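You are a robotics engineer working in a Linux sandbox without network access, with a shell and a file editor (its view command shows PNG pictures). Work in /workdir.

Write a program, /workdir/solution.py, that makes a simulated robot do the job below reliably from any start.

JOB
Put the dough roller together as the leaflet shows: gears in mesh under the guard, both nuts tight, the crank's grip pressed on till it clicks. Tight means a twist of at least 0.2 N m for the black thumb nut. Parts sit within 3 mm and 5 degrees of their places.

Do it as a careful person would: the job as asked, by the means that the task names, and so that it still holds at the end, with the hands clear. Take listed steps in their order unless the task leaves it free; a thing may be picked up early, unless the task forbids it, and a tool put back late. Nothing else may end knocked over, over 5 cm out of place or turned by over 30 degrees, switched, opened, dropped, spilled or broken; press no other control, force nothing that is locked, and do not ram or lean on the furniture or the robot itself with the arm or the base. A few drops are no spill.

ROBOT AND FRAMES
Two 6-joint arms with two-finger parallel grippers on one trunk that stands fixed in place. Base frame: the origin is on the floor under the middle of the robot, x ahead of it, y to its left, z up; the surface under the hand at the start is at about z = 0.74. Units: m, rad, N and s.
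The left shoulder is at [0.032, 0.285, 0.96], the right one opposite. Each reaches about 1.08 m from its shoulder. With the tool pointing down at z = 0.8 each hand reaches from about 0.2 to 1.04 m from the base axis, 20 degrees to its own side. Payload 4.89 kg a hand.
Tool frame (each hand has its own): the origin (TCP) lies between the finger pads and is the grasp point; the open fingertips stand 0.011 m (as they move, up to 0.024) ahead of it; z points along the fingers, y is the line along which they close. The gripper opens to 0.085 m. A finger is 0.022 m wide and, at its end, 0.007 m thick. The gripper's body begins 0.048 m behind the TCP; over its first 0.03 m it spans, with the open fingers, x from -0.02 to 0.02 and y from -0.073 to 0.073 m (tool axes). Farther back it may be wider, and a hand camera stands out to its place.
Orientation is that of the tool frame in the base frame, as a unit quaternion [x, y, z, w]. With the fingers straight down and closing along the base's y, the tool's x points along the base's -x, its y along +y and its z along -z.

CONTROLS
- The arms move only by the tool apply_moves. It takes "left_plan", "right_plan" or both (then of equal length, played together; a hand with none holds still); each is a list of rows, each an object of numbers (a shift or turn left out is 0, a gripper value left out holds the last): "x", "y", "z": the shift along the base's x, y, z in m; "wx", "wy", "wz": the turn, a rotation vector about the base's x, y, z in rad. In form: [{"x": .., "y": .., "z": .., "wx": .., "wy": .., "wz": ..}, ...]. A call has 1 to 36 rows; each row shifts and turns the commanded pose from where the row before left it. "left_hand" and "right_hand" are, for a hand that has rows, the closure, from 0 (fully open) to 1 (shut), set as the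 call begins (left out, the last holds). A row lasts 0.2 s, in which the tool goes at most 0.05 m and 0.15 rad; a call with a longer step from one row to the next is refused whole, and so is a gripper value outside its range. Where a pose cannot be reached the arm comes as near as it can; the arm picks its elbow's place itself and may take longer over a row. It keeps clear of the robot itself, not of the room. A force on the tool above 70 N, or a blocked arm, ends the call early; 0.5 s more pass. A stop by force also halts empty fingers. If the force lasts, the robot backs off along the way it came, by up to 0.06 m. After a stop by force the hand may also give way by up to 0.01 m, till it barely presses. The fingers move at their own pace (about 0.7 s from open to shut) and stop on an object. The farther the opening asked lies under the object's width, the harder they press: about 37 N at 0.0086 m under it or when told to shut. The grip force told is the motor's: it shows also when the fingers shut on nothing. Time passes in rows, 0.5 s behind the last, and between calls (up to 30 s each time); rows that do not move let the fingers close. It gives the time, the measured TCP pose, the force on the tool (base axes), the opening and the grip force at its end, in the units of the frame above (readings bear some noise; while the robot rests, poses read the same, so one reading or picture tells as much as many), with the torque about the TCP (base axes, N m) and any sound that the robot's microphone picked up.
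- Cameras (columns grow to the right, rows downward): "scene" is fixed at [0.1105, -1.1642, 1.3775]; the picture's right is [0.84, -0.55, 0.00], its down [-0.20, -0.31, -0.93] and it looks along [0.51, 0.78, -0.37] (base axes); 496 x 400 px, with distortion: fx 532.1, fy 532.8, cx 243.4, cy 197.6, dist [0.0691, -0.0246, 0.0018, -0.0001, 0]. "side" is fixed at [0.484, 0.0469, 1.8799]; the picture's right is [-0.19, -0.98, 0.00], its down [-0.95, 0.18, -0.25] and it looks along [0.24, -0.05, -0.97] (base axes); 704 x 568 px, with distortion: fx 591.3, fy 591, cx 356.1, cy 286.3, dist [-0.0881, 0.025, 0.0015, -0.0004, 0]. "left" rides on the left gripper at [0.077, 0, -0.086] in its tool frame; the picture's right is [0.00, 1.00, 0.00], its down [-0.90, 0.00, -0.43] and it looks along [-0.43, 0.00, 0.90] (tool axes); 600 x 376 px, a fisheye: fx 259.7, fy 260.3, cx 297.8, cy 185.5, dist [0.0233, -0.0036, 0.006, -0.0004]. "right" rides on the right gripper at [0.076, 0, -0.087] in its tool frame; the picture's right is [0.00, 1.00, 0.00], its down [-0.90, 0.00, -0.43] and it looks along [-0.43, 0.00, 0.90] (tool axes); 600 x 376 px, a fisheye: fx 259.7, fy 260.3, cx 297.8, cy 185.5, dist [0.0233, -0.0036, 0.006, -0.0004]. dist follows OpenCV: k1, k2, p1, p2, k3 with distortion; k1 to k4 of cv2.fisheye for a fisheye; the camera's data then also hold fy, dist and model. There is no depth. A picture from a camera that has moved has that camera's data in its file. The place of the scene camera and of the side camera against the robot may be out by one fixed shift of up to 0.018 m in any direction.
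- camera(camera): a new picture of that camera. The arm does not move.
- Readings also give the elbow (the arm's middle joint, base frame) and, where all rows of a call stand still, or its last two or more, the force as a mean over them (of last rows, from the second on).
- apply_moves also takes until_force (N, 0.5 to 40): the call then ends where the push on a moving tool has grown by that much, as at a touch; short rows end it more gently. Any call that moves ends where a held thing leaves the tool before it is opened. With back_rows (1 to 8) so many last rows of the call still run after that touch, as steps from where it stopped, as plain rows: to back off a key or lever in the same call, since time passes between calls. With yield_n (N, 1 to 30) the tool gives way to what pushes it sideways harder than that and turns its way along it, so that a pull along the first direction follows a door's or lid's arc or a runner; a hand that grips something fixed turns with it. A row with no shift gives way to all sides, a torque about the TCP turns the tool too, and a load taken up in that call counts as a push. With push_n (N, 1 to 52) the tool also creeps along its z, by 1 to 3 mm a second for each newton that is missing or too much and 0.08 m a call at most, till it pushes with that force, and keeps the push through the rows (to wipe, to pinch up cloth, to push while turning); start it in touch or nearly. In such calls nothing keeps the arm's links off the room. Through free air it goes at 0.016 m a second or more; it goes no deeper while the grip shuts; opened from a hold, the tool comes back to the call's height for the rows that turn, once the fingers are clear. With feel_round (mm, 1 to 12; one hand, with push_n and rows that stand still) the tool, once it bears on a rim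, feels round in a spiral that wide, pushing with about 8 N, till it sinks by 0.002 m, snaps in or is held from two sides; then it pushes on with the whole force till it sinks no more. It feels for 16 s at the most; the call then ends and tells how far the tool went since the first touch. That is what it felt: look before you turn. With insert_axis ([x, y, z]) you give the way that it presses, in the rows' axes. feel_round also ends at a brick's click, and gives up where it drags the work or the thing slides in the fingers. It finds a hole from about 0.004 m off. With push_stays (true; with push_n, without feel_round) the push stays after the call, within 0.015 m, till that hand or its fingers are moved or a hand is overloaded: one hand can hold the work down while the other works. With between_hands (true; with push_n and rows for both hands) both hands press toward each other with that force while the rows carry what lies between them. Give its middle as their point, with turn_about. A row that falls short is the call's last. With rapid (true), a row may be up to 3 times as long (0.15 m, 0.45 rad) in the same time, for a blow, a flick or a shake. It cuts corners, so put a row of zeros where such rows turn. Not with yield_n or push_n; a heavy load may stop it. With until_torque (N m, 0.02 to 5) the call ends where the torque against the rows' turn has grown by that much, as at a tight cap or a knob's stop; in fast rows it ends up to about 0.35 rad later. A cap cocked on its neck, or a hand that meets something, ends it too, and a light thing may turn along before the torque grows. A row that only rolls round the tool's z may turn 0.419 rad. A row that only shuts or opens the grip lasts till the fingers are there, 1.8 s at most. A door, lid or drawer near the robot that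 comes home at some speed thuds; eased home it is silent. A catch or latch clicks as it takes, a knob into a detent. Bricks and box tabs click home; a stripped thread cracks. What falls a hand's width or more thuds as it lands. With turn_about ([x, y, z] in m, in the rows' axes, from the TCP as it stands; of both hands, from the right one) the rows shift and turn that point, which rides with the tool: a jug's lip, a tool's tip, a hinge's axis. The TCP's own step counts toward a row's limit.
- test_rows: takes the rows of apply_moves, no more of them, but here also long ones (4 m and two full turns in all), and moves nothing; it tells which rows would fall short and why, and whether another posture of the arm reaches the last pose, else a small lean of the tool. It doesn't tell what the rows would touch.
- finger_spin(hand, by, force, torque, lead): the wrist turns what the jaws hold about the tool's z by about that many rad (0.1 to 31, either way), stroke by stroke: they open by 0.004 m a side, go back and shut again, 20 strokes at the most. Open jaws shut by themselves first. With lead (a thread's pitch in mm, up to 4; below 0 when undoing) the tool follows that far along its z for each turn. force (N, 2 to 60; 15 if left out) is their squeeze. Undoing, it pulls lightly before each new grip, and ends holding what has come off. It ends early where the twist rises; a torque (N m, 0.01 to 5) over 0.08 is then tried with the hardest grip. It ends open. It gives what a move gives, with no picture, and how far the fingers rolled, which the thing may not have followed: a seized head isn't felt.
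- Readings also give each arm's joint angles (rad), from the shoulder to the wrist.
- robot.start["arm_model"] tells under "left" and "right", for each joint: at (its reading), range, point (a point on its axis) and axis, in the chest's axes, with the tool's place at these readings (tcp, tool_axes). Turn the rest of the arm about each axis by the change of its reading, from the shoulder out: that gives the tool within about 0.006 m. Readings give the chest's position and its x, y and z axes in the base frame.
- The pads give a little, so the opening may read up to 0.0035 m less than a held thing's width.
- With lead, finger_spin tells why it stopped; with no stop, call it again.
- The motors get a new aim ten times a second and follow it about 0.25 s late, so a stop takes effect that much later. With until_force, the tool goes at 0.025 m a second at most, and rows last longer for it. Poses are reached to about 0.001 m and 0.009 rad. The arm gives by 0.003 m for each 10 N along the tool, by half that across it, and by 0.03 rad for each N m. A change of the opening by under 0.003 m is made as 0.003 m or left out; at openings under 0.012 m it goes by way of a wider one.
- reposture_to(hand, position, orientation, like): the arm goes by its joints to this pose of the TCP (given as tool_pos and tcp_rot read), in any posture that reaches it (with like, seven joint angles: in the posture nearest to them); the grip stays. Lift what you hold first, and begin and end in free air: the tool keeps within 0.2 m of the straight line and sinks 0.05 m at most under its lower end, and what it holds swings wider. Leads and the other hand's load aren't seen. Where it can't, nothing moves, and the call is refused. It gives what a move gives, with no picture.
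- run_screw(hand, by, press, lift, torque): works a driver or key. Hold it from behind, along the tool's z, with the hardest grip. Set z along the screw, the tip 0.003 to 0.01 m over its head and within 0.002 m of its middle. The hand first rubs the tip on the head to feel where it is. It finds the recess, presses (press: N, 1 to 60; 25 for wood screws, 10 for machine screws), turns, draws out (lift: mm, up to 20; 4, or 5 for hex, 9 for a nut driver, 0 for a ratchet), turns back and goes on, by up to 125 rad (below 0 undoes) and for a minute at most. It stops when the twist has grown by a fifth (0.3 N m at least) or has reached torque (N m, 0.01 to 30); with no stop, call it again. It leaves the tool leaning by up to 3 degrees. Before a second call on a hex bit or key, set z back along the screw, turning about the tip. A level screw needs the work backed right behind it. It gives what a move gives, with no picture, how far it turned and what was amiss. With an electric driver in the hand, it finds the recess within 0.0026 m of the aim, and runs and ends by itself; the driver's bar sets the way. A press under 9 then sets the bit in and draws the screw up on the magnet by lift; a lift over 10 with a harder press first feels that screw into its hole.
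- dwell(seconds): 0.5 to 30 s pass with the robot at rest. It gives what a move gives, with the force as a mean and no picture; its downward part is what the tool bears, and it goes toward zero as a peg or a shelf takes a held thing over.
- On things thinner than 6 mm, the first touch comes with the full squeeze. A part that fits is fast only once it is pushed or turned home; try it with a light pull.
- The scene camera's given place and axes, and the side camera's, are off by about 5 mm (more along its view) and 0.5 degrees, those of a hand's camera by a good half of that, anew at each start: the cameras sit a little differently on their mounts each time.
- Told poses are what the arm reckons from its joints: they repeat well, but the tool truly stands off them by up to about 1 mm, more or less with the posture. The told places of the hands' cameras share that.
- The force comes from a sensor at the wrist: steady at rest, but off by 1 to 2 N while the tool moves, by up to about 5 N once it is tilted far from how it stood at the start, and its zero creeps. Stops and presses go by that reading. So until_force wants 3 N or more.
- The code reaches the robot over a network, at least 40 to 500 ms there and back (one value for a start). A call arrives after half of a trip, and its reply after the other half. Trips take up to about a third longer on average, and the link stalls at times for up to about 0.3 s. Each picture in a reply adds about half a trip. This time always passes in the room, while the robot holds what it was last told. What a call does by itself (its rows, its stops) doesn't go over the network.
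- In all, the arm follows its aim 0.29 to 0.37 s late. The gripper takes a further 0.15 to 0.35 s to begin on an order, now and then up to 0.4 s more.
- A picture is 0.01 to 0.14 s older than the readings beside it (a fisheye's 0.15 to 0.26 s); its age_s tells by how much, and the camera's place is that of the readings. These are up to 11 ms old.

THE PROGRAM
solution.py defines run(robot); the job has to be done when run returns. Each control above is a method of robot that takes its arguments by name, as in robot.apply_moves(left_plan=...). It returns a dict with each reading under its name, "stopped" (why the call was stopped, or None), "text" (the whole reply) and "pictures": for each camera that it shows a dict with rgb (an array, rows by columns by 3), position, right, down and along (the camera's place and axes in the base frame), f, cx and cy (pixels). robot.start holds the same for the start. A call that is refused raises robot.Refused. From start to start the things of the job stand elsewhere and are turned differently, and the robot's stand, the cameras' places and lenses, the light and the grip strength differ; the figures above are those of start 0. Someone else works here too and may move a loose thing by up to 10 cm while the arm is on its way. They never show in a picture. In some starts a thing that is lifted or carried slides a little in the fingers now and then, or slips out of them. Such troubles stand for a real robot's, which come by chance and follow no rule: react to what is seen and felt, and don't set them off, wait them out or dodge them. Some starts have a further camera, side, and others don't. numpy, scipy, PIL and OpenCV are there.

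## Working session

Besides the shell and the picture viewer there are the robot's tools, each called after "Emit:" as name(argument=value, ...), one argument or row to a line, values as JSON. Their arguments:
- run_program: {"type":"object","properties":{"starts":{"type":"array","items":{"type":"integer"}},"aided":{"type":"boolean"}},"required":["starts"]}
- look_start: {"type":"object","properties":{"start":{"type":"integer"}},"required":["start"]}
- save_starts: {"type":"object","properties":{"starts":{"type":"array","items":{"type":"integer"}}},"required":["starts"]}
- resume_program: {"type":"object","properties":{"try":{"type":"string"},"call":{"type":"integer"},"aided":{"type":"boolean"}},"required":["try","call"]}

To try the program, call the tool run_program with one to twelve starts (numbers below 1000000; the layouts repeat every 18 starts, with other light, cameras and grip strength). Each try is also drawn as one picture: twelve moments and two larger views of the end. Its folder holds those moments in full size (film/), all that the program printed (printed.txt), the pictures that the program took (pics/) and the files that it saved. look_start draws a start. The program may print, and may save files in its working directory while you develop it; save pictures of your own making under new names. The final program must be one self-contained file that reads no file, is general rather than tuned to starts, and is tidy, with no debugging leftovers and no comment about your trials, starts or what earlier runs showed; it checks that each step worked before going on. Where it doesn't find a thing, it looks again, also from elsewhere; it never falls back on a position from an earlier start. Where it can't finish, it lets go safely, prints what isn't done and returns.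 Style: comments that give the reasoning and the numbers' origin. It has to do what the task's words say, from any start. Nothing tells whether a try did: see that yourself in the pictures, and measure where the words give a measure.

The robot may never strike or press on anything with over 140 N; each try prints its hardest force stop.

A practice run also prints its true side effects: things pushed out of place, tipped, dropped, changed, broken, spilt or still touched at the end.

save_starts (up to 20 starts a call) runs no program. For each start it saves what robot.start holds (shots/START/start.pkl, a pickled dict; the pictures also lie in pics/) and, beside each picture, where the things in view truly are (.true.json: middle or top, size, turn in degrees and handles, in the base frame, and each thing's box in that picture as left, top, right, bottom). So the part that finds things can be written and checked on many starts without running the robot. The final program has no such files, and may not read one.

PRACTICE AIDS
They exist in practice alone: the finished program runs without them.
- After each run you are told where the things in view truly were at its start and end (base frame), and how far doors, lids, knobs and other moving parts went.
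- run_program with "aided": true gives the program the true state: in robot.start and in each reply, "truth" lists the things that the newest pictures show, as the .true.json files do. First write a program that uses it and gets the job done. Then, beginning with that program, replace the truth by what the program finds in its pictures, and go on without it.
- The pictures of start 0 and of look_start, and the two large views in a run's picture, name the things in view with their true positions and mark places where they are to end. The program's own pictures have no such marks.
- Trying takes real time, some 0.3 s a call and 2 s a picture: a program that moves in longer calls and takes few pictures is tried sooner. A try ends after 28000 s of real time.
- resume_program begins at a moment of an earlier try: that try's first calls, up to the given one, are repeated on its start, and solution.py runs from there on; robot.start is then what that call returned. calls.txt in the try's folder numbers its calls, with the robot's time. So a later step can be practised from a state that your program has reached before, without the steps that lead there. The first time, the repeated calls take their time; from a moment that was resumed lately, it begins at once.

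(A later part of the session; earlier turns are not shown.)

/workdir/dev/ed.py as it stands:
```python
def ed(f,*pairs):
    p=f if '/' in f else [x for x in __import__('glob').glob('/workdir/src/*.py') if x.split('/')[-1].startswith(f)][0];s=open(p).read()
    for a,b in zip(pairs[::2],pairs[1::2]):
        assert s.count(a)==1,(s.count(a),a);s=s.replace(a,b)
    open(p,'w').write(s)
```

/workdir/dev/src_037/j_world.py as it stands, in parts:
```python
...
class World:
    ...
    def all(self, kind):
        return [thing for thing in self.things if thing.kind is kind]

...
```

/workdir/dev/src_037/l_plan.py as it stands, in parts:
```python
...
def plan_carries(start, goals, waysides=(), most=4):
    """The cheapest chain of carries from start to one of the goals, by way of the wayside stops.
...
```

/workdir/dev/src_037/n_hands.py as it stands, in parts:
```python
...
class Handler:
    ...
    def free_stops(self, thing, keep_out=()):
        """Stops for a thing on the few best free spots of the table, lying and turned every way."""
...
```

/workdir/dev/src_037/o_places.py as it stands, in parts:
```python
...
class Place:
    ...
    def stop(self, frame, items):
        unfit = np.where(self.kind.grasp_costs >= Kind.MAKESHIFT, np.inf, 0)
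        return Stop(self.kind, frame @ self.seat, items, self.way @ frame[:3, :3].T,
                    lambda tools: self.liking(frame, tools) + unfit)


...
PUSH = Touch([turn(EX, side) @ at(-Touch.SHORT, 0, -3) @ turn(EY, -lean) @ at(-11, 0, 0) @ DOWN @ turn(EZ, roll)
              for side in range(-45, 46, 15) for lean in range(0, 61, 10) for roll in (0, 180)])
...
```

```bash
cd /workdir; cat src/q_job.py
```

```text
# ---------------------------------------------------------------------------------------------
# The job
# ---------------------------------------------------------------------------------------------

class Job:
    ATTEMPTS = 12
    # The push (N) at which a loose fit counts as blocked or as seated. Parts slide in the fingers at 19 N.
    SEATING_FORCE = 8.0
    # Half as much again as the job asks for, as the wrist's reading errs by some hundredths (N m).
    NUT_TORQUE = 0.3
    # Push fits take up to 45 N, but the machine slides over the table at about 26 N unless it is held down.
    PRESSING_FORCE, HOLDING_FORCE = 50.0, 30.0
    # How far a part may be from its seat: what the job allows, less the error of the measurement.
    SEAT_DISTANCE, SEAT_ANGLE = 2.5 * MM, 4.0
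    # The crank may hang so far (degrees) from straight down: at its grip that makes 2 mm.
    CRANK_ANGLE = 1.7

    def __init__(self, robot):
        self.arms, self.world = Arms(robot), World()
        self.kinds, self.mover = self.world.kinds, Mover(self.arms, self.world)
        self.eyes = Eyes(self.arms, self.world, self.mover)
        self.handler = Handler(self.arms, self.world, self.mover, self.eyes)
        self.places = leaflet_places(self.kinds)
        self.crank_place, self.grip_place = self.places[-2:]
        self.tight_nuts = []
        # How far (degrees) the shaft lags behind the crank, from the play in the socket and in its seats.
        self.crank_lag = 6.0

    def fast(self, place):
        """Whether a part needs no more screwing or pressing. The grip is the only one that snaps."""
        if place is self.grip_place:
            return any("snap" in sound or "click" in sound for sound in self.arms.sounds)
        return place.kind is not self.kinds.nut or place in self.tight_nuts

    def undone(self):
        return [place.name + " (not fast)" * place.filled for place in self.places
                if not (place.filled and self.fast(place))]

    def work(self):
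        self.prepare()
        self.persist(Siting(self.handler, self.places).arrange)
        for place in self.places:
            self.persist(self.do, place)
        self.persist(self.review)

    def finish(self):
        """Sets down what is still held, and takes the hands clear."""
        with contextlib.suppress(Setback):
            self.handler.empty_hands()
        for hand in HANDS:
            with contextlib.suppress(Setback):
                if self.handler.keeps(hand):
                    self.handler.let_go(hand)
                self.mover.park(hand)

    def persist(self, step, *arguments):
        """Repeats a step after a setback, with empty hands and the frame measured anew."""
        used = 0
        while True:
            try:
                if used:
                    self.handler.empty_hands()
                    self.eyes.inspect(self.world.frame)
                return step(*arguments)
            except Setback as setback:
                used += setback.weight
                if used >= self.ATTEMPTS:
                    raise

    def prepare(self):
        for hand in HANDS:
            rise = max(0, Eyes.SURVEY_HEIGHT - self.arms.aim[hand][2, 3])
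            self.arms.slide(hand, moved(self.arms.aim[hand], rise * EZ), 0.04)
        self.eyes.take_stock(self.eyes.get_bearings())

    def do(self, place):
        """One step of the leaflet, from wherever an earlier attempt has left it."""
        if place is self.grip_place and place.thing is not None:
            # The crank sits loosely on its hexagon, so a failed attempt with the grip may have taken it off.
            self.do(self.crank_place)
        hand = None if place.filled else self.fill(place)
        # The hand that has let go of a tall part sees it too steeply to tell how high it stands.
        self.check(place, [self.mover.look(hand)] if hand and place.kind.shape.high[2] < 0.1 else [])
        if not self.fast(place):
            self.check(place, [self.mover.look(self.press_grip() if place is self.grip_place else self.tighten(place))])
        if not self.fast(place):
            if place.kind is self.kinds.nut:
                # So many turns would have taken it home: it is cocked or upside down, and has to come off.
                place.thing.seat, place.thing.fallen = None, True
            raise Setback(f"the {place.kind.name} is not fast")
        if place is self.grip_place:
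            self.straighten()

    def review(self):
        """A last look at the parts that the nuts do not lock in, as a hand may have brushed them since."""
        kinds, views = self.kinds, self.eyes.views_of(self.world.frame, 3, 0.33, (40, 60))
        for place in self.places:
            if not place.filled:
                self.do(place)
            elif place.kind in (kinds.guard, kinds.table, kinds.crank, kinds.grip):
                self.check(place, views, assurance=0.5)

    def start_of(self, thing, place):
        """The stop at which a part is taken. One that is stuck on its way in comes out the same way."""
        frame, items = self.world.frame.pose, self.world.items(thing)
        if thing is place.thing and place.engaged(frame):
            return Stop(thing.kind, thing.pose, items, (place.way - place.offset(frame)) @ frame[:3, :3].T)
        return taking_stop(thing, items)

    def fill(self, place):
        """Brings a part to its place, setting it down and taking it anew if need be. Returns the last hand, if any."""
        world = self.world
        if place is self.crank_place and not place.engaged(world.frame.pose):
            # The drive roller turns by some degrees as it settles into its seats.
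            place.seat = crank_seat(self.eyes.hexagon_roll())
        if place.thing is None:
            goal = place.stop(world.frame.pose, world.items())
            place.thing = min((thing for thing in world.loose if thing.kind is place.kind),
                              key=lambda thing: plan_carries(self.start_of(thing, place), [goal])[0])
        thing = place.thing
        for _ in range(7):
            self.eyes.inspect(thing)
            if place is self.grip_place and place.engaged(world.frame.pose, place.rest + self.SEAT_DISTANCE):
                # It is on its pin after all, and a pull on it would take the crank off the shaft.
                thing.seat, thing.fallen = inverse(world.frame.pose) @ thing.pose, False
                return None
            start, goal = self.start_of(thing, place), place.stop(world.frame.pose, world.items(thing))
            carry = self.handler.plan(thing, start, goal)
            if carry is None:
                self.make_room(thing, place)
                continue
            _, stop, h, j = carry
            self.handler.take(thing, start, h, j)
            if stop is goal:
                self.fit_in(place, HANDS[h], *goal.choice(h, j))
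                return HANDS[h]
            self.handler.set_down(HANDS[h], stop)
        raise Setback(f"the {thing.kind.name} does not come to lie as it should")

    def make_room(self, thing, place):
        """Sets aside a loose part that bars this one's way to its place. If there is none, or none
        that can be set aside, the part itself is pushed to a more open spot."""
        world, frame = self.world, self.world.frame.pose
        if not np.isfinite(place.stop(frame, world.items(*world.loose)).cheapest()[0]):
            raise Setback(f"no hand can get to the place of the {thing.kind.name}")
        spots = np.array([thing.middle, (frame @ place.seat)[:3, 3]])[:, :2]
        gaps = {other: np.linalg.norm(spots - other.middle[:2], axis=1).min() - other.kind.shape.radius
                for other in world.loose if other is not thing}
        near = [other for other in sorted(gaps, key=gaps.get) if gaps[other] < 0.2]
        room = Shape([box(-120, 120, -120, 120, 0, 100)], step=500)
        for count, other in enumerate(near, 1):
            items = world.items(thing, *near[:count])
            if self.handler.plan(thing, taking_stop(thing, items), place.stop(frame, items)):
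                if self.handler.set_aside(other, [(room, shift(x, y, FLOOR)) for x, y in spots]):
                    return
                break
        self.handler.nudge(thing)

    def fit_in(self, place, hand, target, play):
        """Lines the held part up by sight, puts it home and lets go."""
        # The variant of the seat, under the part's symmetry, that the plan chose.
        variant = inverse(self.world.frame.pose @ place.seat) @ target

        def tool_for(off, twist=offset()):
            seat = moved(twisted(place.seat, twist), off)
            return self.world.frame.pose @ seat @ variant @ inverse(self.mover.loads[hand][1])

        self.mover.go(hand, tool_for(place.way[0]))
        self.arms.sounds.clear()
        try:
            self.line_up(place, hand, functools.partial(tool_for, place.way[0]), tool_for(0))
            self.handler.guarded(hand, tool_for(place.way[1]))
            self.enter(place, hand, tool_for)
        except Setback:
            if self.handler.keeps(hand):
                self.mover.troubles.append(tool_for(0))
                self.back_out(place, hand)
            raise
        try:
            self.mover.park(OTHER[hand])
            if place.kind is self.kinds.nut:
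                self.screw(place, hand)
            if place is self.crank_place:
                view = self.mover.look(hand)
                self.eyes.locate_frame(view)
                self.follow_crank(view)
                self.mover.loads[hand] = place.thing, inverse(view.tool) @ place.thing.pose
                self.hang_crank(hand)
        finally:
            self.handler.release(hand, play)
            place.thing.seat = inverse(self.world.frame.pose) @ place.thing.pose

    def back_out(self, place, hand):
        """Draws a held part straight off its place, far enough that no end of it stays caught if it has swung."""
        thing, in_hand = self.mover.loads[hand]
        frame, tool = self.world.frame.pose, self.arms.aim[hand]
        thing.pose = tool @ in_hand
        rest = max(place.way[0] @ place.out, place.way[-1] @ place.out + 0.025) - place.offset(frame) @ place.out
        self.arms.slide(hand, moved(tool, max(rest, 0) * frame[:3, :3] @ place.out), 0.005)

    def line_up(self, place, hand, wanted, home, twice=False):
        """Measures frame and part in one picture, and moves the tool to the pose that wanted() then gives.
        The other hand may look too; it keeps clear of this one's way home."""
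        for count in range(3):
            view = self.mover.look(hand)
            self.eyes.locate_frame(view)
            self.eyes.locate_held(hand, view, home, twice and count == 0)
            in_hand = self.mover.loads[hand][1]
            slide, swing = gap_between(in_hand @ place.kind.grasps[self.handler.grasps[hand]], np.eye(4))
            # Beyond this the pads have too little of it to push it home.
            if slide > 0.016 or swing > 15:
                raise Setback(f"the {place.kind.name} has slid too far in the fingers")
            if place is self.grip_place:
                self.follow_crank(view)
                if self.eyes.refutes(view, self.crank_place.thing):
                    raise Setback("the crank is not on its shaft")
            corners = apply(in_hand, place.kind.shape.corners)
            miss = np.abs(apply(wanted(), corners) - apply(view.tool, corners)).max()
            stopped = miss > 0.25 * MM and self.arms.settle(hand, wanted(), corners[:, 2].max())
            if stopped:
                raise Setback(stopped)
            if miss < 2 * MM:
                return

    def enter(self, place, hand, tool_for):
        """Feels the part in from the last point of its way. Where it is blocked, it looks from the
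        side too, and then tries beside. Level fits lie across the own camera's view, so they always do."""
        for count, twist in enumerate(itertools.chain([offset()] * 2, itertools.islice(place.tries, 8))):
            self.line_up(place, hand, functools.partial(tool_for, place.way[-1], twist), tool_for(0),
                         twice=count > 0 or place.out[2] < 0.5)
            self.arms.slide(hand, tool_for(-3 * MM * place.out, twist), 1 * MM, until_force=self.SEATING_FORCE)
            if not self.handler.holds(hand):
                raise Setback(f"the {place.kind.name} has slipped")
            # The arm gives under the push, and the stop leaves the tool where it barely presses.
            short = (self.arms.tool(hand) - tool_for(0, twist))[:3, 3] @ self.world.frame.pose[:3, :3] @ place.out
            L('  enter', twist[:4] * 1e3, round(short * 1e3, 1))  #DBG
            if short < place.rest + self.SEAT_DISTANCE:
                return
            # Somewhat farther back than before, as the part may have swung in the fingers.
            self.arms.slide(hand, tool_for(place.way[-1] + 0.01 * place.out, twist), 0.004)
        raise Setback(f"the {place.kind.name} does not go in")

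    def screw(self, place, hand):
        """Runs a nut down its stud until it is tight. One call of the control makes up to five turns."""
        for _ in range(6):
            stopped = self.arms.call("finger_spin", [hand], hand=hand, by=31, lead=1.0, torque=self.NUT_TORQUE)
            L('  screw', (inverse(self.world.frame.pose @ place.seat) @ self.arms.tool(hand) @ self.mover.loads[hand][1])[:3, 3] * 1e3)  #DBG
            if "rose to the torque" in str(stopped):
                self.tight_nuts.append(place)
            if stopped:
                break
        self.mover.loads[hand] = place.thing, inverse(self.arms.tool(hand)) @ self.world.frame.pose @ place.seat

    @contextlib.contextmanager
    def gripping(self, place):
        """For as long as this lasts, a hand holds a fitted part where it sits."""
        thing, liking = place.thing, functools.partial(place.liking, self.world.frame.pose)
        stop = Stop(thing.kind, thing.pose, self.world.items(thing), (), liking).shun(self.mover.wariness)
        cost, h, j = stop.cheapest()
        if not np.isfinite(cost):
            raise Setback(f"no hand can turn the {thing.kind.name}")
        self.handler.take(thing, stop, h, j)
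        try:
            yield HANDS[h]
        finally:
            self.handler.release(HANDS[h], stop.choice(h, j)[1])
            self.world.move(thing, thing.pose)

    def tighten(self, place):
        """Goes on with a nut that is on its stud but not yet tight. Returns the hand."""
        with self.gripping(place) as hand:
            self.screw(place, hand)
        return hand

    def note_roll(self, roll):
        """Notes how far (degrees) the crank is turned from hanging straight down, which sets the grip's place too."""
        crank, grip = self.crank_place, self.grip_place
        crank.seat, grip.seat = crank_seat(roll), crank_seat(roll) @ GRIP_ON_CRANK
        self.world.move(crank.thing, self.world.frame.pose @ crank.seat)

    def follow_crank(self, view):
        self.note_roll(self.eyes.crank_roll(self.crank_place.thing, view))

    def hang_crank(self, hand):
        """Turns the crank, and the rollers with it, until it hangs straight down as in the leaflet."""
        frame, tool, roll = self.world.frame.pose, self.arms.aim[hand], roll_of(self.crank_place.seat)
        if abs(roll) > self.CRANK_ANGLE:
            beyond = -roll - self.crank_lag * np.sign(roll)
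            turns = np.r_[np.linspace(0, beyond, 15), np.linspace(beyond, -roll, 4)]
            self.arms.follow({hand: [frame @ round_drive(by) @ inverse(frame) @ tool for by in turns]})
            self.note_roll(0)
            # Turning may work the crank off its hexagon by a millimetre or two.
            self.arms.slide(hand, moved(self.arms.aim[hand], 3 * MM * frame[:3, 0]), MM, until_force=self.SEATING_FORCE)

    def straighten(self):
        """The press may have turned the crank a little; it is turned back by its grip."""
        for _ in range(4):
            roll = roll_of(self.crank_place.seat)
            if abs(roll) > self.CRANK_ANGLE:
                with self.gripping(self.grip_place) as hand:
                    self.hang_crank(hand)
                self.check(self.grip_place, [self.mover.look(hand)])
                # What is left of the turn tells by how much the lag was misjudged.
                self.crank_lag = np.clip(self.crank_lag + np.sign(roll) * roll_of(self.crank_place.seat), 2, 12)

    def check(self, place, views, assurance=0.0):
        """Makes sure that a part sits at its place. The views' evidence adds to the assurance
        that there already is: one clear view is enough, else more are taken from other sides."""
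        thing, frame, expected = place.thing, self.world.frame, place.thing.seat
        allowed = self.SEAT_DISTANCE + (0 if self.fast(place) else place.rest)
        views, sightings = list(views), [(0.0, expected)]
        for count in range(len(views) + 4):
            if count == len(views):
                views.append(self.eyes.view_of_fitted(thing, views))
            self.eyes.locate_frame(views[count])
            # Once the grip is on, it shows the crank's turn far better than the thin arm does.
            if place is self.crank_place and not self.grip_place.filled:
                self.follow_crank(views[count])
            quality = self.eyes.locate_fitted(thing, views[count], place.likely_seats(expected)) / thing.kind.clarity
            if place is self.grip_place and quality > Eyes.SURE:
                _, y, z = apply(inverse(frame.pose @ DRIVE_SEAT), thing.middle)
                self.note_roll(np.degrees(np.arctan2(y, -z)))
            distance, angle = thing.kind.misfit(thing.seat, place.seat)
            # A wrong pose still reaches a quality of about 0.3.
            if distance < allowed and angle < self.SEAT_ANGLE:
                assurance += max(0, quality - 0.3)
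            else:
                assurance -= max(0, quality - 0.5)
                sightings.append((quality, thing.seat))
            if assurance > 0.6:
                return
            self.world.move(thing, frame.pose @ expected)
        quality, seat = max(sightings, key=lambda sighting: sighting[0])
        thing.pose, thing.seat, thing.fallen = frame.pose @ seat, None, quality < Eyes.SURE
        raise Setback(f"the {thing.kind.name} does not sit at its place")

    def pressing_poses(self):
        """The hand that pushes on the grip, its tool pose, and the other hand's on the machine, or None."""
        frame, items, plans = self.world.frame.pose, self.world.items(), []
        for hand in HANDS:
            push = pressing_stop(frame, self.grip_place.thing.pose, items).shun(self.mover.wariness).only(hand)
            cost, _, j = push.cheapest()
            if np.isfinite(cost):
                tool = push.pose @ PUSH.grasps[j]
                hold = Stop(HOLD_DOWN, frame, items).shun(self.mover.wariness).only(OTHER[hand], joints_for(hand, tool))
                effort, _, k = hold.cheapest()
                plans.append((cost + min(effort, 10), hand, tool, frame @ HOLD_DOWN.grasps[k] if effort < 10 else None))
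        if not plans:
            raise Setback("no hand can push on the grip")
        return min(plans, key=lambda plan: plan[0])[1:]

    @contextlib.contextmanager
    def holding_down(self, hand, tool):
        """For as long as this lasts, the hand's shut fingertips press the machine to the table."""
        self.arms.open_to(hand, 0)
        self.mover.go(hand, tool @ shift(z=-Stop.RUN_IN), alone=False)
        try:
            self.handler.guarded(hand, tool)
            self.arms.follow({hand: [tool]}, rest=12, push_n=self.HOLDING_FORCE, push_stays=True)
            yield
        finally:
            self.handler.withdraw(hand, 0)
            self.arms.aim[hand] = self.arms.tool(hand)
            self.mover.park(hand)

    def press_grip(self):
        """Pushes on the grip's end with the shut fingertips, as their friction is too weak for
        the fit, in small steps until it has clicked. Returns the hand."""
        arms, inward = self.arms, self.world.frame.pose[:3, 0]
        hand, tool, hold = self.pressing_poses()
        before = moved(tool, -PUSH_RUN * inward)
        self.mover.park(OTHER[hand])
        arms.open_to(hand, 0)
        self.mover.go(hand, before @ shift(z=-Stop.RUN_IN))
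        try:
            self.handler.guarded(hand, before)
            with contextlib.nullcontext() if hold is None else self.holding_down(OTHER[hand], hold):
                idle = arms.force(hand)
                arms.slide(hand, moved(tool, 0.016 * inward), 1.5 * MM, until_force=6)
                # Each step adds some 2.5 N. Two more follow the click, to take the grip fully home.
                # The tool gives way by 5 mm at most; if it goes farther, the machine slides.
                touch, extra = arms.tool(hand), 2
                for _ in range(30):
                    L('  push', round((idle - arms.force(hand)) @ inward, 1), (arms.tool(hand) - tool)[:3, 3] @ self.world.frame.pose[:3, :3] * 1e3, arms.force(OTHER[hand]), self.fast(self.grip_place))  #DBG
                    extra -= self.fast(self.grip_place)
                    if (extra < 0 or (idle - arms.force(hand)) @ inward > self.PRESSING_FORCE
                            or (arms.tool(hand) - touch)[:3, 3] @ inward > 0.012):
                        break
                    arms.slide(hand, moved(arms.aim[hand], 1.2 * MM * inward))
                arms.slide(hand, before, 0.004)
        finally:
            arms.slide(hand, before, 0.004)
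            self.handler.withdraw(hand, 0.05)
        return hand


def run(robot):
    job = Job(robot)
    try:
        job.work()
    # The lookup and value errors are those of a picture or a plan with nothing usable in it.
    except (Setback, LookupError, ValueError) as reason:
        print(f"Stopped: {reason}. Not done: {', '.join(job.undone()) or 'the last look at the whole'}.")
    else:
        print("The dough roller is put together.")
    finally:
        job.finish()
```

```bash
cd /workdir; cat src/l_plan.py src/o_places.py
```

```text
# ---------------------------------------------------------------------------------------------
# Choosing hands and grasps
# ---------------------------------------------------------------------------------------------

class Stop:
    """A pose at which a part is taken or let go, and what each grasp of each hand costs there.

    Costs start as lower bounds from reach and lean. The slow test for room is made on demand."""

    # The open hand comes and goes along its fingers, over this length.
    RUN_IN = 0.045
    # The gap on either side between the open fingers and the part: the widest that fits is used.
    PLAYS = 0.009, 0.004

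    def __init__(self, kind, T, items, way=(0.045 * EZ,), liking=None):
        """way holds the shifts from T that the part comes through, the farthest first. liking gives
        further costs of tool poses. The other arm is parked meanwhile."""
        self.kind, self.pose, self.items, self.way = kind, T, items, np.reshape(way, (-1, 3))
        tools = (T @ kind.turns)[:, None] @ kind.grasps
        # The wrist would meet the table at more than 65 degrees from the vertical.
        upright = -tools[..., 2, 2]
        costs = np.where(upright > 0.42, kind.grasp_costs + 3 * (1 - upright), np.inf)
        for width in np.unique(kind.widths):
            spheres = hand_spheres(width)
            lowest = (tools[..., 2, :3] @ spheres[:, :3].T - spheres[:, 3]).min(-1) + tools[..., 2, 3]
            costs[(kind.widths == width) & (lowest < FLOOR + MM)] = np.inf
        costs = costs + (liking(tools) if liking else 0)
        self.costs = np.array([costs + strain(joints_for(hand, tools)) for hand in HANDS], np.float32)
        self.best, self.plays = self.costs.min(1), {}

    def shun(self, wariness):
        """Adds the costs that wariness gives for the tool poses; returns the stop."""
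        self.costs += wariness((self.pose @ self.kind.turns)[:, None] @ self.kind.grasps)
        self.best = self.costs.min(1)
        return self

    def obstacles(self):
        return {hand: Obstacles(self.items, stout_spheres(OTHER[hand], PARKED)) for hand in HANDS}

    def only(self, hand, other_at=PARKED):
        """Leaves the stop to one hand, while the other arm is in that posture; returns the stop."""
        self.obstacles[hand] = Obstacles(self.items, stout_spheres(OTHER[hand], other_at))
        self.costs[HANDS.index(OTHER[hand])] = np.inf
        self.best = self.costs.min(1)
        return self

    def choice(self, h, j):
        """The cheapest variant of grasp j for hand h: the part's pose under its symmetry, and the play."""
        m = self.costs[h, :, j].argmin()
        return self.pose @ self.kind.turns[m], self.plays[h, m, j]

    def settled(self, h, j):
        """Whether the cost of this grasp is exact; if it is not, one more variant is tested."""
        m = self.costs[h, :, j].argmin()
        if (h, m, j) in self.plays:
            return True
        tool = self.pose @ self.kind.turns[m] @ self.kind.grasps[j]
        cost, self.plays[h, m, j] = self._crowding(HANDS[h], tool, self.kind.widths[j])
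        self.costs[h, m, j] += cost
        self.best[h, j] = self.costs[h, :, j].min()
        return False

    def _crowding(self, hand, tool, width):
        obstacles = self.obstacles[hand]
        corners = np.r_[self.way, np.zeros((1, 3))]
        shifts = np.concatenate([np.linspace(a, b, 3, endpoint=False) for a, b in zip(corners, corners[1:])]
                                + [corners[-1:]])
        carried = np.array([moved(tool, by) for by in shifts])
        backed = np.array([tool @ shift(z=-back) for back in np.linspace(0, self.RUN_IN, 4)])
        gap = obstacles.clearance(placed(carried, hand_spheres(width)))
        if gap > MM and obstacles.arm_clearance(hand, joints_for(hand, np.r_[carried[::3], backed[-1:]])) > 0.012:
            for play in self.PLAYS:
                open_gap = obstacles.clearance(placed(backed, hand_spheres(width + 2 * play)))
                if open_gap > (3 * MM if play > self.PLAYS[-1] else MM):
                    return 2 * (1 - ramp(min(gap, open_gap), 0, 7 * MM)) ** 2 + 0.3 * (play < self.PLAYS[0]), play
        return np.inf, 0.0

    def cheapest(self):
        """The cost, hand and grasp of the best way to hold the part here."""
        while True:
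            h, j = np.unravel_index(self.best.argmin(), self.best.shape)
            if not np.isfinite(self.best[h, j]) or self.settled(h, j):
                return self.best[h, j], h, j


def passes(thing, items, shifts):
    """Whether a thing can go through these shifts. It may pass as close to the items as it lies, but no closer."""
    points = thing.points
    swept = (points + np.reshape(shifts, (-1, 1, 3))).reshape(-1, 3)
    for shape, T in items:
        if np.linalg.norm(apply(T, shape.middle) - thing.middle) < shape.radius + thing.kind.shape.radius + 0.1:
            now, then = (shape.distance(apply(inverse(T), cloud)).min() for cloud in (points, swept))
            if then < min(now - MM, 2 * MM):
                return False
    return True


def sideways(thing, items):
    """The level shifts by which a thing could slide, the short ones first."""
    for reach, S in itertools.product((0.025, 0.05), spun(EZ, 12)):
        if passes(thing, items, np.linspace(0, reach * S[:3, 0], 12) + MM * EZ):
            yield reach * S[:3, 0]


def taking_stop(thing, items):
    """The stop at which a loose part is taken: straight up, unless it has to be drawn from under something."""
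    rise = np.linspace(0.004, 0.08, 20)[:, None] * EZ
    for side in () if passes(thing, items, rise) else sideways(thing, items):
        if passes(thing, items, side + rise):
            stop = Stop(thing.kind, thing.pose, items, [side + Stop.RUN_IN * EZ, side + MM * EZ])
            if np.isfinite(stop.cheapest()[0]):
                return stop
    return Stop(thing.kind, thing.pose, items)


class Touch:
    """Poses from which the shut fingertips can push on something, in the form of a kind's grasps."""

    # They stand this far (mm) short of the touch.
    SHORT = 5

    def __init__(self, tips):
        self.grasps, self.turns = np.reshape(tips, (-1, 4, 4)) @ shift(z=-finger_lead(0)), np.eye(4)[None]
        self.widths = self.grasp_costs = np.zeros(len(tips))


def first_touch(tip, points, grow=0.0):
    """How far the shut pads, which end at this pose and are grown by so much, go along x to meet one of the points."""
    half = np.array([11, 9.5, 18]) * MM + grow
    local = apply(inverse(tip @ at(0, 0, -18)), points)
    runs = (local[..., None] + np.outer(half, (1, -1))) / (tip[0, :3, None] + 1e-9)
    enter, leave = runs.min(2).max(1), runs.max(2).min(1)
    return enter[enter < leave].min(initial=np.inf)


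def nudging_tips(points):
    """Fingertips that lean every way, just short of meeting these points of a thing as they go along x.
    The thing stands on the plane z = 0, with its middle over the origin."""
    end, tall = MM * np.array(list(itertools.product((-11, 11), (-9.5, 9.5), [0]))), points[:, 2].max()
    for height, lean, roll in itertools.product((3 * MM, 0.35 * tall, 0.7 * tall), (0, 20, 40, 58), range(0, 360, 90)):
        for side in range(0, 360 if lean else 90, 45):
            tip = turn(EZ, side) @ turn(EY, lean) @ DOWN @ turn(EZ, roll)
            tip = shift(z=height - apply(tip, end)[:, 2].min()) @ tip
            run = first_touch(tip, points)
            # Pads that would only graze it, or meet it only far on, would not push it.
            if first_touch(tip, points, -3 * MM) < run + 0.01:
                yield shift(run - Touch.SHORT * MM) @ tip


# Setting a part down and taking it anew is worth this much awkwardness.
REGRASP_COST = 6.0


def plan_carries(start, goals, waysides=(), most=4):
    """The cheapest chain of carries from start to one of the goals, by way of the wayside stops.
    Returns its cost and a list of (from, to, hand, grasp), which is empty if there is no chain."""
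    stops = [*goals, *waysides]
    table = np.array([stop.best for stop in stops]).reshape(len(stops), -1)
    while True:
        # rests[k] holds, for each stop, the cost from there on with at most k more carries.
        rests = [np.where(np.arange(len(stops)) < len(goals), 0, np.inf)]
        for _ in range(most - 1 if waysides else 0):
            onward = (table + (table + rests[-1][:, None]).min(0)).min(1) + REGRASP_COST
            rests.append(np.minimum(rests[0], onward))
        chain, here, total = [], start, None
        for rest in rests[::-1]:
            costs = here.best.ravel() + table + rest[:, None]
            k, grasp = np.unravel_index(costs.argmin(), costs.shape)
            total = costs[k, grasp] if total is None else total
            if not np.isfinite(total):
                return total, []
            chain.append((here, stops[k], *np.unravel_index(grasp, here.best.shape)))
            here = stops[k]
            if k < len(goals):
                break
        if all(stop.settled(h, j) for *ends, h, j in chain for stop in ends):
            return total, chain
        for _, stop, _, _ in chain:
            table[stops.index(stop)] = stop.best.ravel()


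def best_chain(start, goal, waysides):
    """The same for one goal. waysides(kind) gives the wayside stops; it is only asked if they might help."""
    cost, chain = plan_carries(start, [goal])
    return (cost, chain) if cost < 1.5 * REGRASP_COST else plan_carries(start, [goal], waysides(start.kind))


# ---------------------------------------------------------------------------------------------
# The leaflet's steps
# ---------------------------------------------------------------------------------------------

def offset(x=0.0, y=0.0, z=0.0, roll=0.0):
    """A twist in the frame's axes from a shift (mm) and a roll (degrees) about the rollers' direction."""
    return np.array([x * MM, y * MM, z * MM, np.radians(roll), 0, 0])


# What to try where a part is blocked. The chamfers catch about 1 mm, and the socket about 3 degrees.
BESIDE = [offset(0.9 * x, 0.9 * y) for x, y in ((1, 0), (-1, 0), (0, 1), (0, -1), (2, 0), (-2, 0), (0, 2), (0, -2))]
BESIDE_END_ON = [offset(0, twist[1] / MM, twist[0] / MM) for twist in BESIDE]
ROLLED = [offset(roll=3.5 * k * s) for k in range(1, 9) for s in (1, -1)]


class Place:
    """Where a part goes and how it gets there, in the frame's axes."""

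    def __init__(self, name, kind, seat, way, watch=(0, 0, 0), tries=BESIDE, rest=0):
        """way holds the shifts (mm) from the seat at which the part is lined up by sight; the last is
        some 4 mm short of its first touch. watch is the side from which the camera sees the fit best.
        rest is how much of the way (mm) may be left when a light push no longer moves the part."""
        self.name, self.kind, self.seat, self.watch = name, kind, seat, np.array(watch)
        self.way, self.tries, self.rest = np.array(way) * MM, itertools.cycle(tries), rest * MM
        self.out = unit(self.way[-1])
        self.thing = None

    @property
    def filled(self):
        return self.thing is not None and self.thing.seat is not None

    def engaged(self, frame, within=np.inf):
        """Whether the part is somewhere on the last stretch of its way in, and within so much of its end."""
        if self.thing is None:
            return False
        off, stretch = self.offset(frame), min(self.way[-1] @ self.out, within)
        return np.linalg.norm(np.cross(off, self.out)) < 0.008 and abs(off @ self.out) < stretch

    def offset(self, frame):
        """The shift of the part's middle from where it belongs."""
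        return apply(inverse(frame), self.thing.middle) - apply(self.seat, self.kind.shape.middle)

    def likely_seats(self, like):
        """Where the part may be once it is let go: at its seat, in the turn nearest to like, or short of it."""
        seat = self.kind.nearest_turn(self.seat, like)
        return [moved(seat, up * self.out) for up in np.arange(0, self.way[-1] @ self.out, 3 * MM)]

    def liking(self, frame, tools):
        return 0.5 * (1 - tools[..., :3, 0] @ frame[:3, :3] @ self.watch)

    def stop(self, frame, items):
        unfit = np.where(self.kind.grasp_costs >= Kind.MAKESHIFT, np.inf, 0)
        return Stop(self.kind, frame @ self.seat, items, self.way @ frame[:3, :3].T,
                    lambda tools: self.liking(frame, tools) + unfit)


class NutPlace(Place):
    def liking(self, frame, tools):
        """The wrist spins a nut about the tool's own axis, so that has to be the stud's."""
        return np.where(tools[..., 2, 2] < -0.999, 0.0, np.inf)


class GripPlace(Place):
    def likely_seats(self, like):
        """A push on the grip may also turn the crank by some degrees."""
        seats = super().likely_seats(like)
        return [round_drive(by) @ seat for by in (0, -3, 3, -6, 6) for seat in seats]


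DRIVE_SEAT = at(0, 0, DRIVE_AXIS)
GRIP_ON_CRANK = at(CRANK_THROW, 0, CRANK_THICKNESS)
# Half of the 30 degrees from tooth to tooth: a gap of the top gear faces a tooth of the lower one.
HALF_PITCH = 15


def crank_seat(roll):
    """The crank on its hexagon, with its socket toward the frame, turned so far from hanging straight down."""
    return DRIVE_SEAT @ turn(EX, roll) @ at(HUB_FACE, 0, 0) @ pose(axes_from(-EX, -EY))


def roll_of(seat):
    """The other way round: how far (degrees) the crank is turned at this seat."""
    return np.degrees(twist_between(crank_seat(0), seat)[3])


def round_drive(degrees):
    """A turn round the drive roller's axis."""
    return DRIVE_SEAT @ turn(EX, degrees) @ inverse(DRIVE_SEAT)


def leaflet_places(kinds):
    """The leaflet's steps 2 to 11 in their order. The ways follow from the measured sizes."""
    def above(*heights):
        return [(0, 0, height) for height in heights]

    ends = ((1, "at the gears' end"), (-1, "at the crank's end"))
    return [
        Place("drive roller", kinds.drive, DRIVE_SEAT, above(115, 17), watch=EX),
        *(Place(f"bronze block {end}", kinds.bronze, at(s * POST_X, 0, BRONZE_FOOT), above(95, 65.5))
          for s, end in ends),
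        Place("top roller", kinds.top, at(0, 0, TOP_AXIS) @ turn(EX, HALF_PITCH), above(80, 28), watch=EX,
              tries=ROLLED[4:6] + BESIDE),
        *(Place(f"keeper {end}", kinds.keeper, at(s * POST_X, 0, KEEPER_FOOT), above(60, 29.5)) for s, end in ends),
        # The guard comes in sideways over its socket, round the gears.
        Place("guard", kinds.guard, at(107.3, 0, GUARD_FOOT), [(40, 0, 25), (0, 0, 18)], watch=EX),
        # Straight over its place, the plate would hide the whole frame from the camera.
        Place("top plate", kinds.plate, at(0, 0, PLATE_FOOT), [(0, 60, 50), (0, 0, 24)]),
        # A nut that has found its stud sinks over half of its 12 mm before the thread begins.
        # One that stays higher stands on the stud's tip, and would fall off as the fingers open.
        *(NutPlace(f"thumb nut {end}", kinds.nut, at(s * POST_X, -s * STUD_Y, NUT_FOOT), above(42, 16), rest=5.5)
          for s, end in ends),
        *(Place("dough table", kinds.table, at(0, s * 60, TABLE_FOOT), [(0, s * 25, 39), (0, 0, 18)], watch=s * EY)
          for s in (1, -1)),
        Place("crank", kinds.crank, crank_seat(0), [(-50, 0, 0), (-24, 0, 0)],
              tries=ROLLED[:4] + BESIDE_END_ON[:4] + ROLLED[4:]),
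        GripPlace("crank's grip", kinds.grip, crank_seat(0) @ GRIP_ON_CRANK, [(-55, 0, 0), (-35, 0, 0)],
                  tries=BESIDE_END_ON, rest=15),
    ]


# On the grip's end, with the fingers' leading edge (11 mm from their middle) just under its axis.
PUSH = Touch([turn(EX, side) @ at(-Touch.SHORT, 0, -3) @ turn(EY, -lean) @ at(-11, 0, 0) @ DOWN @ turn(EZ, roll)
              for side in range(-45, 46, 15) for lean in range(0, 61, 10) for roll in (0, 180)])


# On the top plate between the nuts, and on the base's free corners at the gears' end.
HOLD_SPOTS = (-30, 0, PLATE_FOOT + 8), (40, 0, PLATE_FOOT + 8), (112, 70, BASE_TOP), (112, -70, BASE_TOP)
HOLD_DOWN = Touch([at(x, y, z + Touch.SHORT + 11 * np.sin(np.radians(lean))) @ turn(EZ, side) @ turn(EY, lean)
                   @ DOWN @ turn(EZ, roll) for x, y, z in HOLD_SPOTS
                   for lean in (0, 12, 24) for side in range(0, 360 if lean else 1, 45) for roll in range(0, 360, 45)])

# The fingertips come to the grip's end along its axis, over this length.
PUSH_RUN = 0.012


def pressing_stop(frame, grip, items):
    return Stop(PUSH, pose(frame[:3, :3], apply(grip, GRIP_LENGTH * MM * EZ)), items, [-PUSH_RUN * frame[:3, 0]])
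```

```bash
cd /workdir/dev; (timeout 550 python3 dry.py 3 4 5 7 > /tmp/dryA.txt 2>&1 &) ; timeout 550 python3 dry.py 10 17 0 6 > /tmp/dryB.txt 2>&1; sleep 20; grep -E "FAIL|NOHOLD|Error|Traceback|SITE|site" /tmp/dryA.txt /tmp/dryB.txt | head -40; wc -l /tmp/dry?.txt
```

```text
   4 /tmp/dryA.txt
   4 /tmp/dryB.txt
   8 total
```

```bash
cd /workdir/dev; cat /tmp/dryA.txt /tmp/dryB.txt; cat dry.py | head -80
```

```text
3 314 108 860s cpu56 fra:l10 fra:r0 rol:r8>8 blo:l0>0 blo:l0>0 rol:r8>8 kee:l0>0 kee:l0>0 gua:l0>0 pla:l0>0 nut:r30>30 nut:l0>0 nut:r30>30 nut:r0>0 tab:l0>0 tab:l0>0 cra:r30(s54,32)>60 gri:r4(s70,32)>30 hold[-30.   0. 204.]0 push:r0
4 308 106 867s cpu42 rol:l8>8 blo:l0>0 blo:l0>0 rol:l8>8 kee:l0>0 kee:r0>0 kee:l0>0 gua:l0>0 pla:l0>0 nut:l0>0 nut:l0>0 tab:r15>15 tab:r0>0 tab:l0>0 cra:l0>0 cra:r30(s75,26)>60 gri:r11(s91,32)>21 hold[-30.   0. 204.]0 push:r15
5 301 104 834s cpu56 fra:l10 fra:r10 rol:l8>8 blo:l0>0 blo:r0>0 rol:l8>8 kee:r0>0 kee:r15>15 gua:r30>60 gua:r0>0 pla:r0>0 nut:l0>0 nut:l0>0 tab:r0>0 tab:r0>0 cra:l30(s111,26)>60 gri:l4(s82,26)>30 hold[-30.   0. 204.]0 push:l0
7 302 104 842s cpu58 fra:l0 fra:r0 rol:l8>8 blo:l0>0 blo:r0>0 rol:l8>8 kee:l0>0 kee:l15>15 gua:l0>0 pla:r0>0 nut:l0>0 nut:l0>0 tab:r0>0 tab:r0>0 cra:l0>0 cra:r30(s105,26)>60 gri:l4(s85,26)>30 hold[-30.  -0. 204.]0 push:l0
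10 310 104 887s cpu49 fra:l0 fra:r40 rol:l8>8 blo:r0>0 blo:l0>0 rol:l8>8 kee:r0>0 kee:r15>15 gua:l15>15 pla:l0>0 nut:l0>0 nut:l0>0 tab:r0>0 tab:r0>0 cra:l15>15 cra:r30(s106,26)>60 gri:l11(s76,32)>15 hold[-30.   0. 204.]0 push:r0
17 319 108 873s cpu59 fra:l10 fra:r10 rol:l8>8 blo:l0>0 blo:r0>0 rol:l8>8 kee:r15>15 kee:r0>0 gua:r0>0 pla:r0>0 nut:l0>0 nut:l15>15 nut:l0>0 tab:l0>0 tab:r0>0 tab:l0>0 cra:l45(s68,26)>45 gri:l4(s14,32)>30 hold[ 40.  -0. 204.]0 push:r0
0 280 100 776s cpu43 fra:l10 fra:r30 rol:l8>8 blo:r0>0 blo:l0>0 rol:l8>8 kee:r0>0 kee:r15>15 gua:r0>0 pla:r15>15 nut:l0>0 nut:l0>0 tab:r0>0 tab:r15>15 cra:l30(s48,26)>60 gri:l18n(s55,38)>33 hold[ 40.   0. 204.]0 push:l0
6 325 112 896s cpu49 fra:l10 fra:r30 rol:l8>8 blo:r0>0 blo:l15>15 rol:l8>8 kee:r0>0 kee:r15>15 gua:r15>15 gua:l0>0 pla:r0>0 nut:l0>0 nut:l0>0 tab:r0>0 tab:r15>15 tab:r0>0 cra:r0>0 cra:r30(s65,26)>60 gri:r11(s87,32)>15 hold[-30.   0. 204.]0 push:r0
src=open('/workdir/dev/plan.py').read();exec(src[:src.index("if __name__")])
import traceback
Eyes.measure=lambda *a,**k:True
Eyes._gone=lambda *a:False
Eyes.refutes=lambda *a:False
Eyes.locate_frame=lambda *a:None
def lh(s,hand,view,bound_for=None,twice=False):
    if twice or (bound_for is not None and os.environ.get('ALL') and not getattr(s,'was',0) is s.mover.loads[hand][0]):
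        s.was=s.mover.loads[hand][0];pts=apply(s.was.pose,s.was.kind.spheres[:,:3]);target=pts.mean(0)
        try:
            side=s.mover.look_at(pts,0.2,(20,35,50),(OTHER[hand],),[view]*3,[s.was],joints_for(hand,np.array([view.tool,bound_for])))
            a,b=side.camera[:3,3]-target,view.camera[:3,3]-target;LOG[-1]+=f'(s{np.degrees(np.arccos(unit(a)@unit(b))):.0f},{np.linalg.norm(a)*100:.0f})'
        except Setback as e: LOG[-1]+=f'(NOSIDE {str(e)[:12]})'
Eyes.locate_held=lh
import os
Eyes.locate_fitted=lambda *a:1.
Job.screw=lambda s,p,h,*a:(s.arms.slide(h,s.arms.aim[h]@shift(z=-.002)),s.tight_nuts.append(p))
Eyes.crank_roll=lambda *a:0.
_hr=Eyes.hexagon_roll
Eyes.hexagon_roll=lambda s:_hr(s)*0
_pp=Job.pressing_poses
def pp(s):
    r=_pp(s);LOG.append('NOHOLD' if r[2] is None else f'hold{((inverse(s.world.frame.pose)@r[2])[:3,3]*1e3).round()}{np.degrees(np.arccos(-r[2][2,2]*.99999)):.0f}');return r
Job.pressing_poses=pp
_pg=Job.press_grip
def pg(s):
    h=_pg(s);s.arms.sounds.append('snap');LOG.append(f'push:{h[0]}{np.degrees(np.arccos(-s.arms.tool(h)[2,2]*.99999)):.0f}');return h
Job.press_grip=pg
fit_roll=lambda k,T,*a:T
_grab=Handler.grab;LOG=[]
def grab(s,hand,thing,j,play,alone=True):
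    grasp,width=thing.kind.grasps[j],thing.kind.widths[j]
    s.arms.robot.stopw=width;_grab(s,hand,thing,j,play,alone)
    t=s.arms.tool(hand);LOG.append(f'{thing.kind.name.split()[-1][:3]}:{hand[0]}{np.degrees(np.arccos(-t[2,2]*.99999)):.0f}'+'n'*(play<.005))
Handler.grab=grab
_am=Mock.apply_moves
def am(s,**k):
    for h in HANDS:
        if k.get(h+'_hand')==1: k[h+'_hand']=1-s.stopw/.085
    return _am(s,**k)
Mock.apply_moves=am
_rel=Handler.release
def rel(s,hand,play):
    LOG[-1]+=f'>{np.degrees(np.arccos(-s.arms.tool(hand)[2,2]*.99999)):.0f}'+'n'*(play<.005);_rel(s,hand,play)
Handler.release=rel
_lw=Trip.low_start
def lw(s,*a):
    w=_lw(s,*a)
    if os.environ.get('LOW'):
        d=np.linalg.norm((tool_at(s.hand,s.start)-tool_at(s.hand,s.goal))[:2,3])
        LOG[-1]+=f'[{d*100:.0f}:'+('-' if not w else ''.join(str(round((s._height(q)-.05)/.025)) for q in w)+f',s{np.linalg.norm((tool_at(s.hand,w[-1])-tool_at(s.hand,s.goal))[:2,3])*100:.0f}')+']'
    return w
Trip.low_start=lw
Job.prepare=lambda s:None
Job.ATTEMPTS=1
_chk=Job.check
def chk(s,place,views,**k):
    th=place.thing;s.world.move(th,th.kind.nearest_turn(s.world.frame.pose@place.seat,th.pose));_chk(s,place,views,**k)
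Job.check=chk
if __name__=='__main__':
  for s in map(int,sys.argv[1:]):
    t0=time.time();r,J=mockjob(s);LOG.clear()
    try: J.work()
    except Setback as e: LOG.append('FAIL '+str(e)+' '+' '.join(f.name for f in traceback.extract_tb(e.__traceback__)[3:]))
    print(s,r.calls,r.pics,f'{r.rows/5:.0f}s cpu{time.time()-t0:.0f}',*LOG)
```

```bash
cd /workdir/dev; cat > _e.py <<'EOF'
from ed import ed
ed('p_', """plan_carries(stop, stop.kind is not PUSH and waysides(stop.kind) or [stop])[0]""", """plan_carries(stop, waysides(stop.kind) or [stop])[0]""",
"""waysides = functools.cache(lambda kind: self.handler.free_stops(world.all(kind)[0]))""",
"""waysides = functools.cache(lambda kind: [] if kind is PUSH else self.handler.free_stops(world.all(kind)[0]))""")
EOF
python3 _e.py; grep -n "waysides = " ../src/p_site.py; awk 'length>120 && !/#DBG/' ../src/*.py; timeout 300 python3 dry.py 3; cp -r ../src src_038; ./build.sh -d
```

```text
143:        waysides = functools.cache(lambda kind: [] if kind is PUSH else self.handler.free_stops(world.all(kind)[0]))
3 314 108 860s cpu57 fra:l10 fra:r0 rol:r8>8 blo:l0>0 blo:l0>0 rol:r8>8 kee:l0>0 kee:l0>0 gua:l0>0 pla:l0>0 nut:r30>30 nut:l0>0 nut:r30>30 nut:r0>0 tab:l0>0 tab:l0>0 cra:r30(s54,32)>60 gri:r4(s70,32)>30 hold[-30.   0. 204.]0 push:r0
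```

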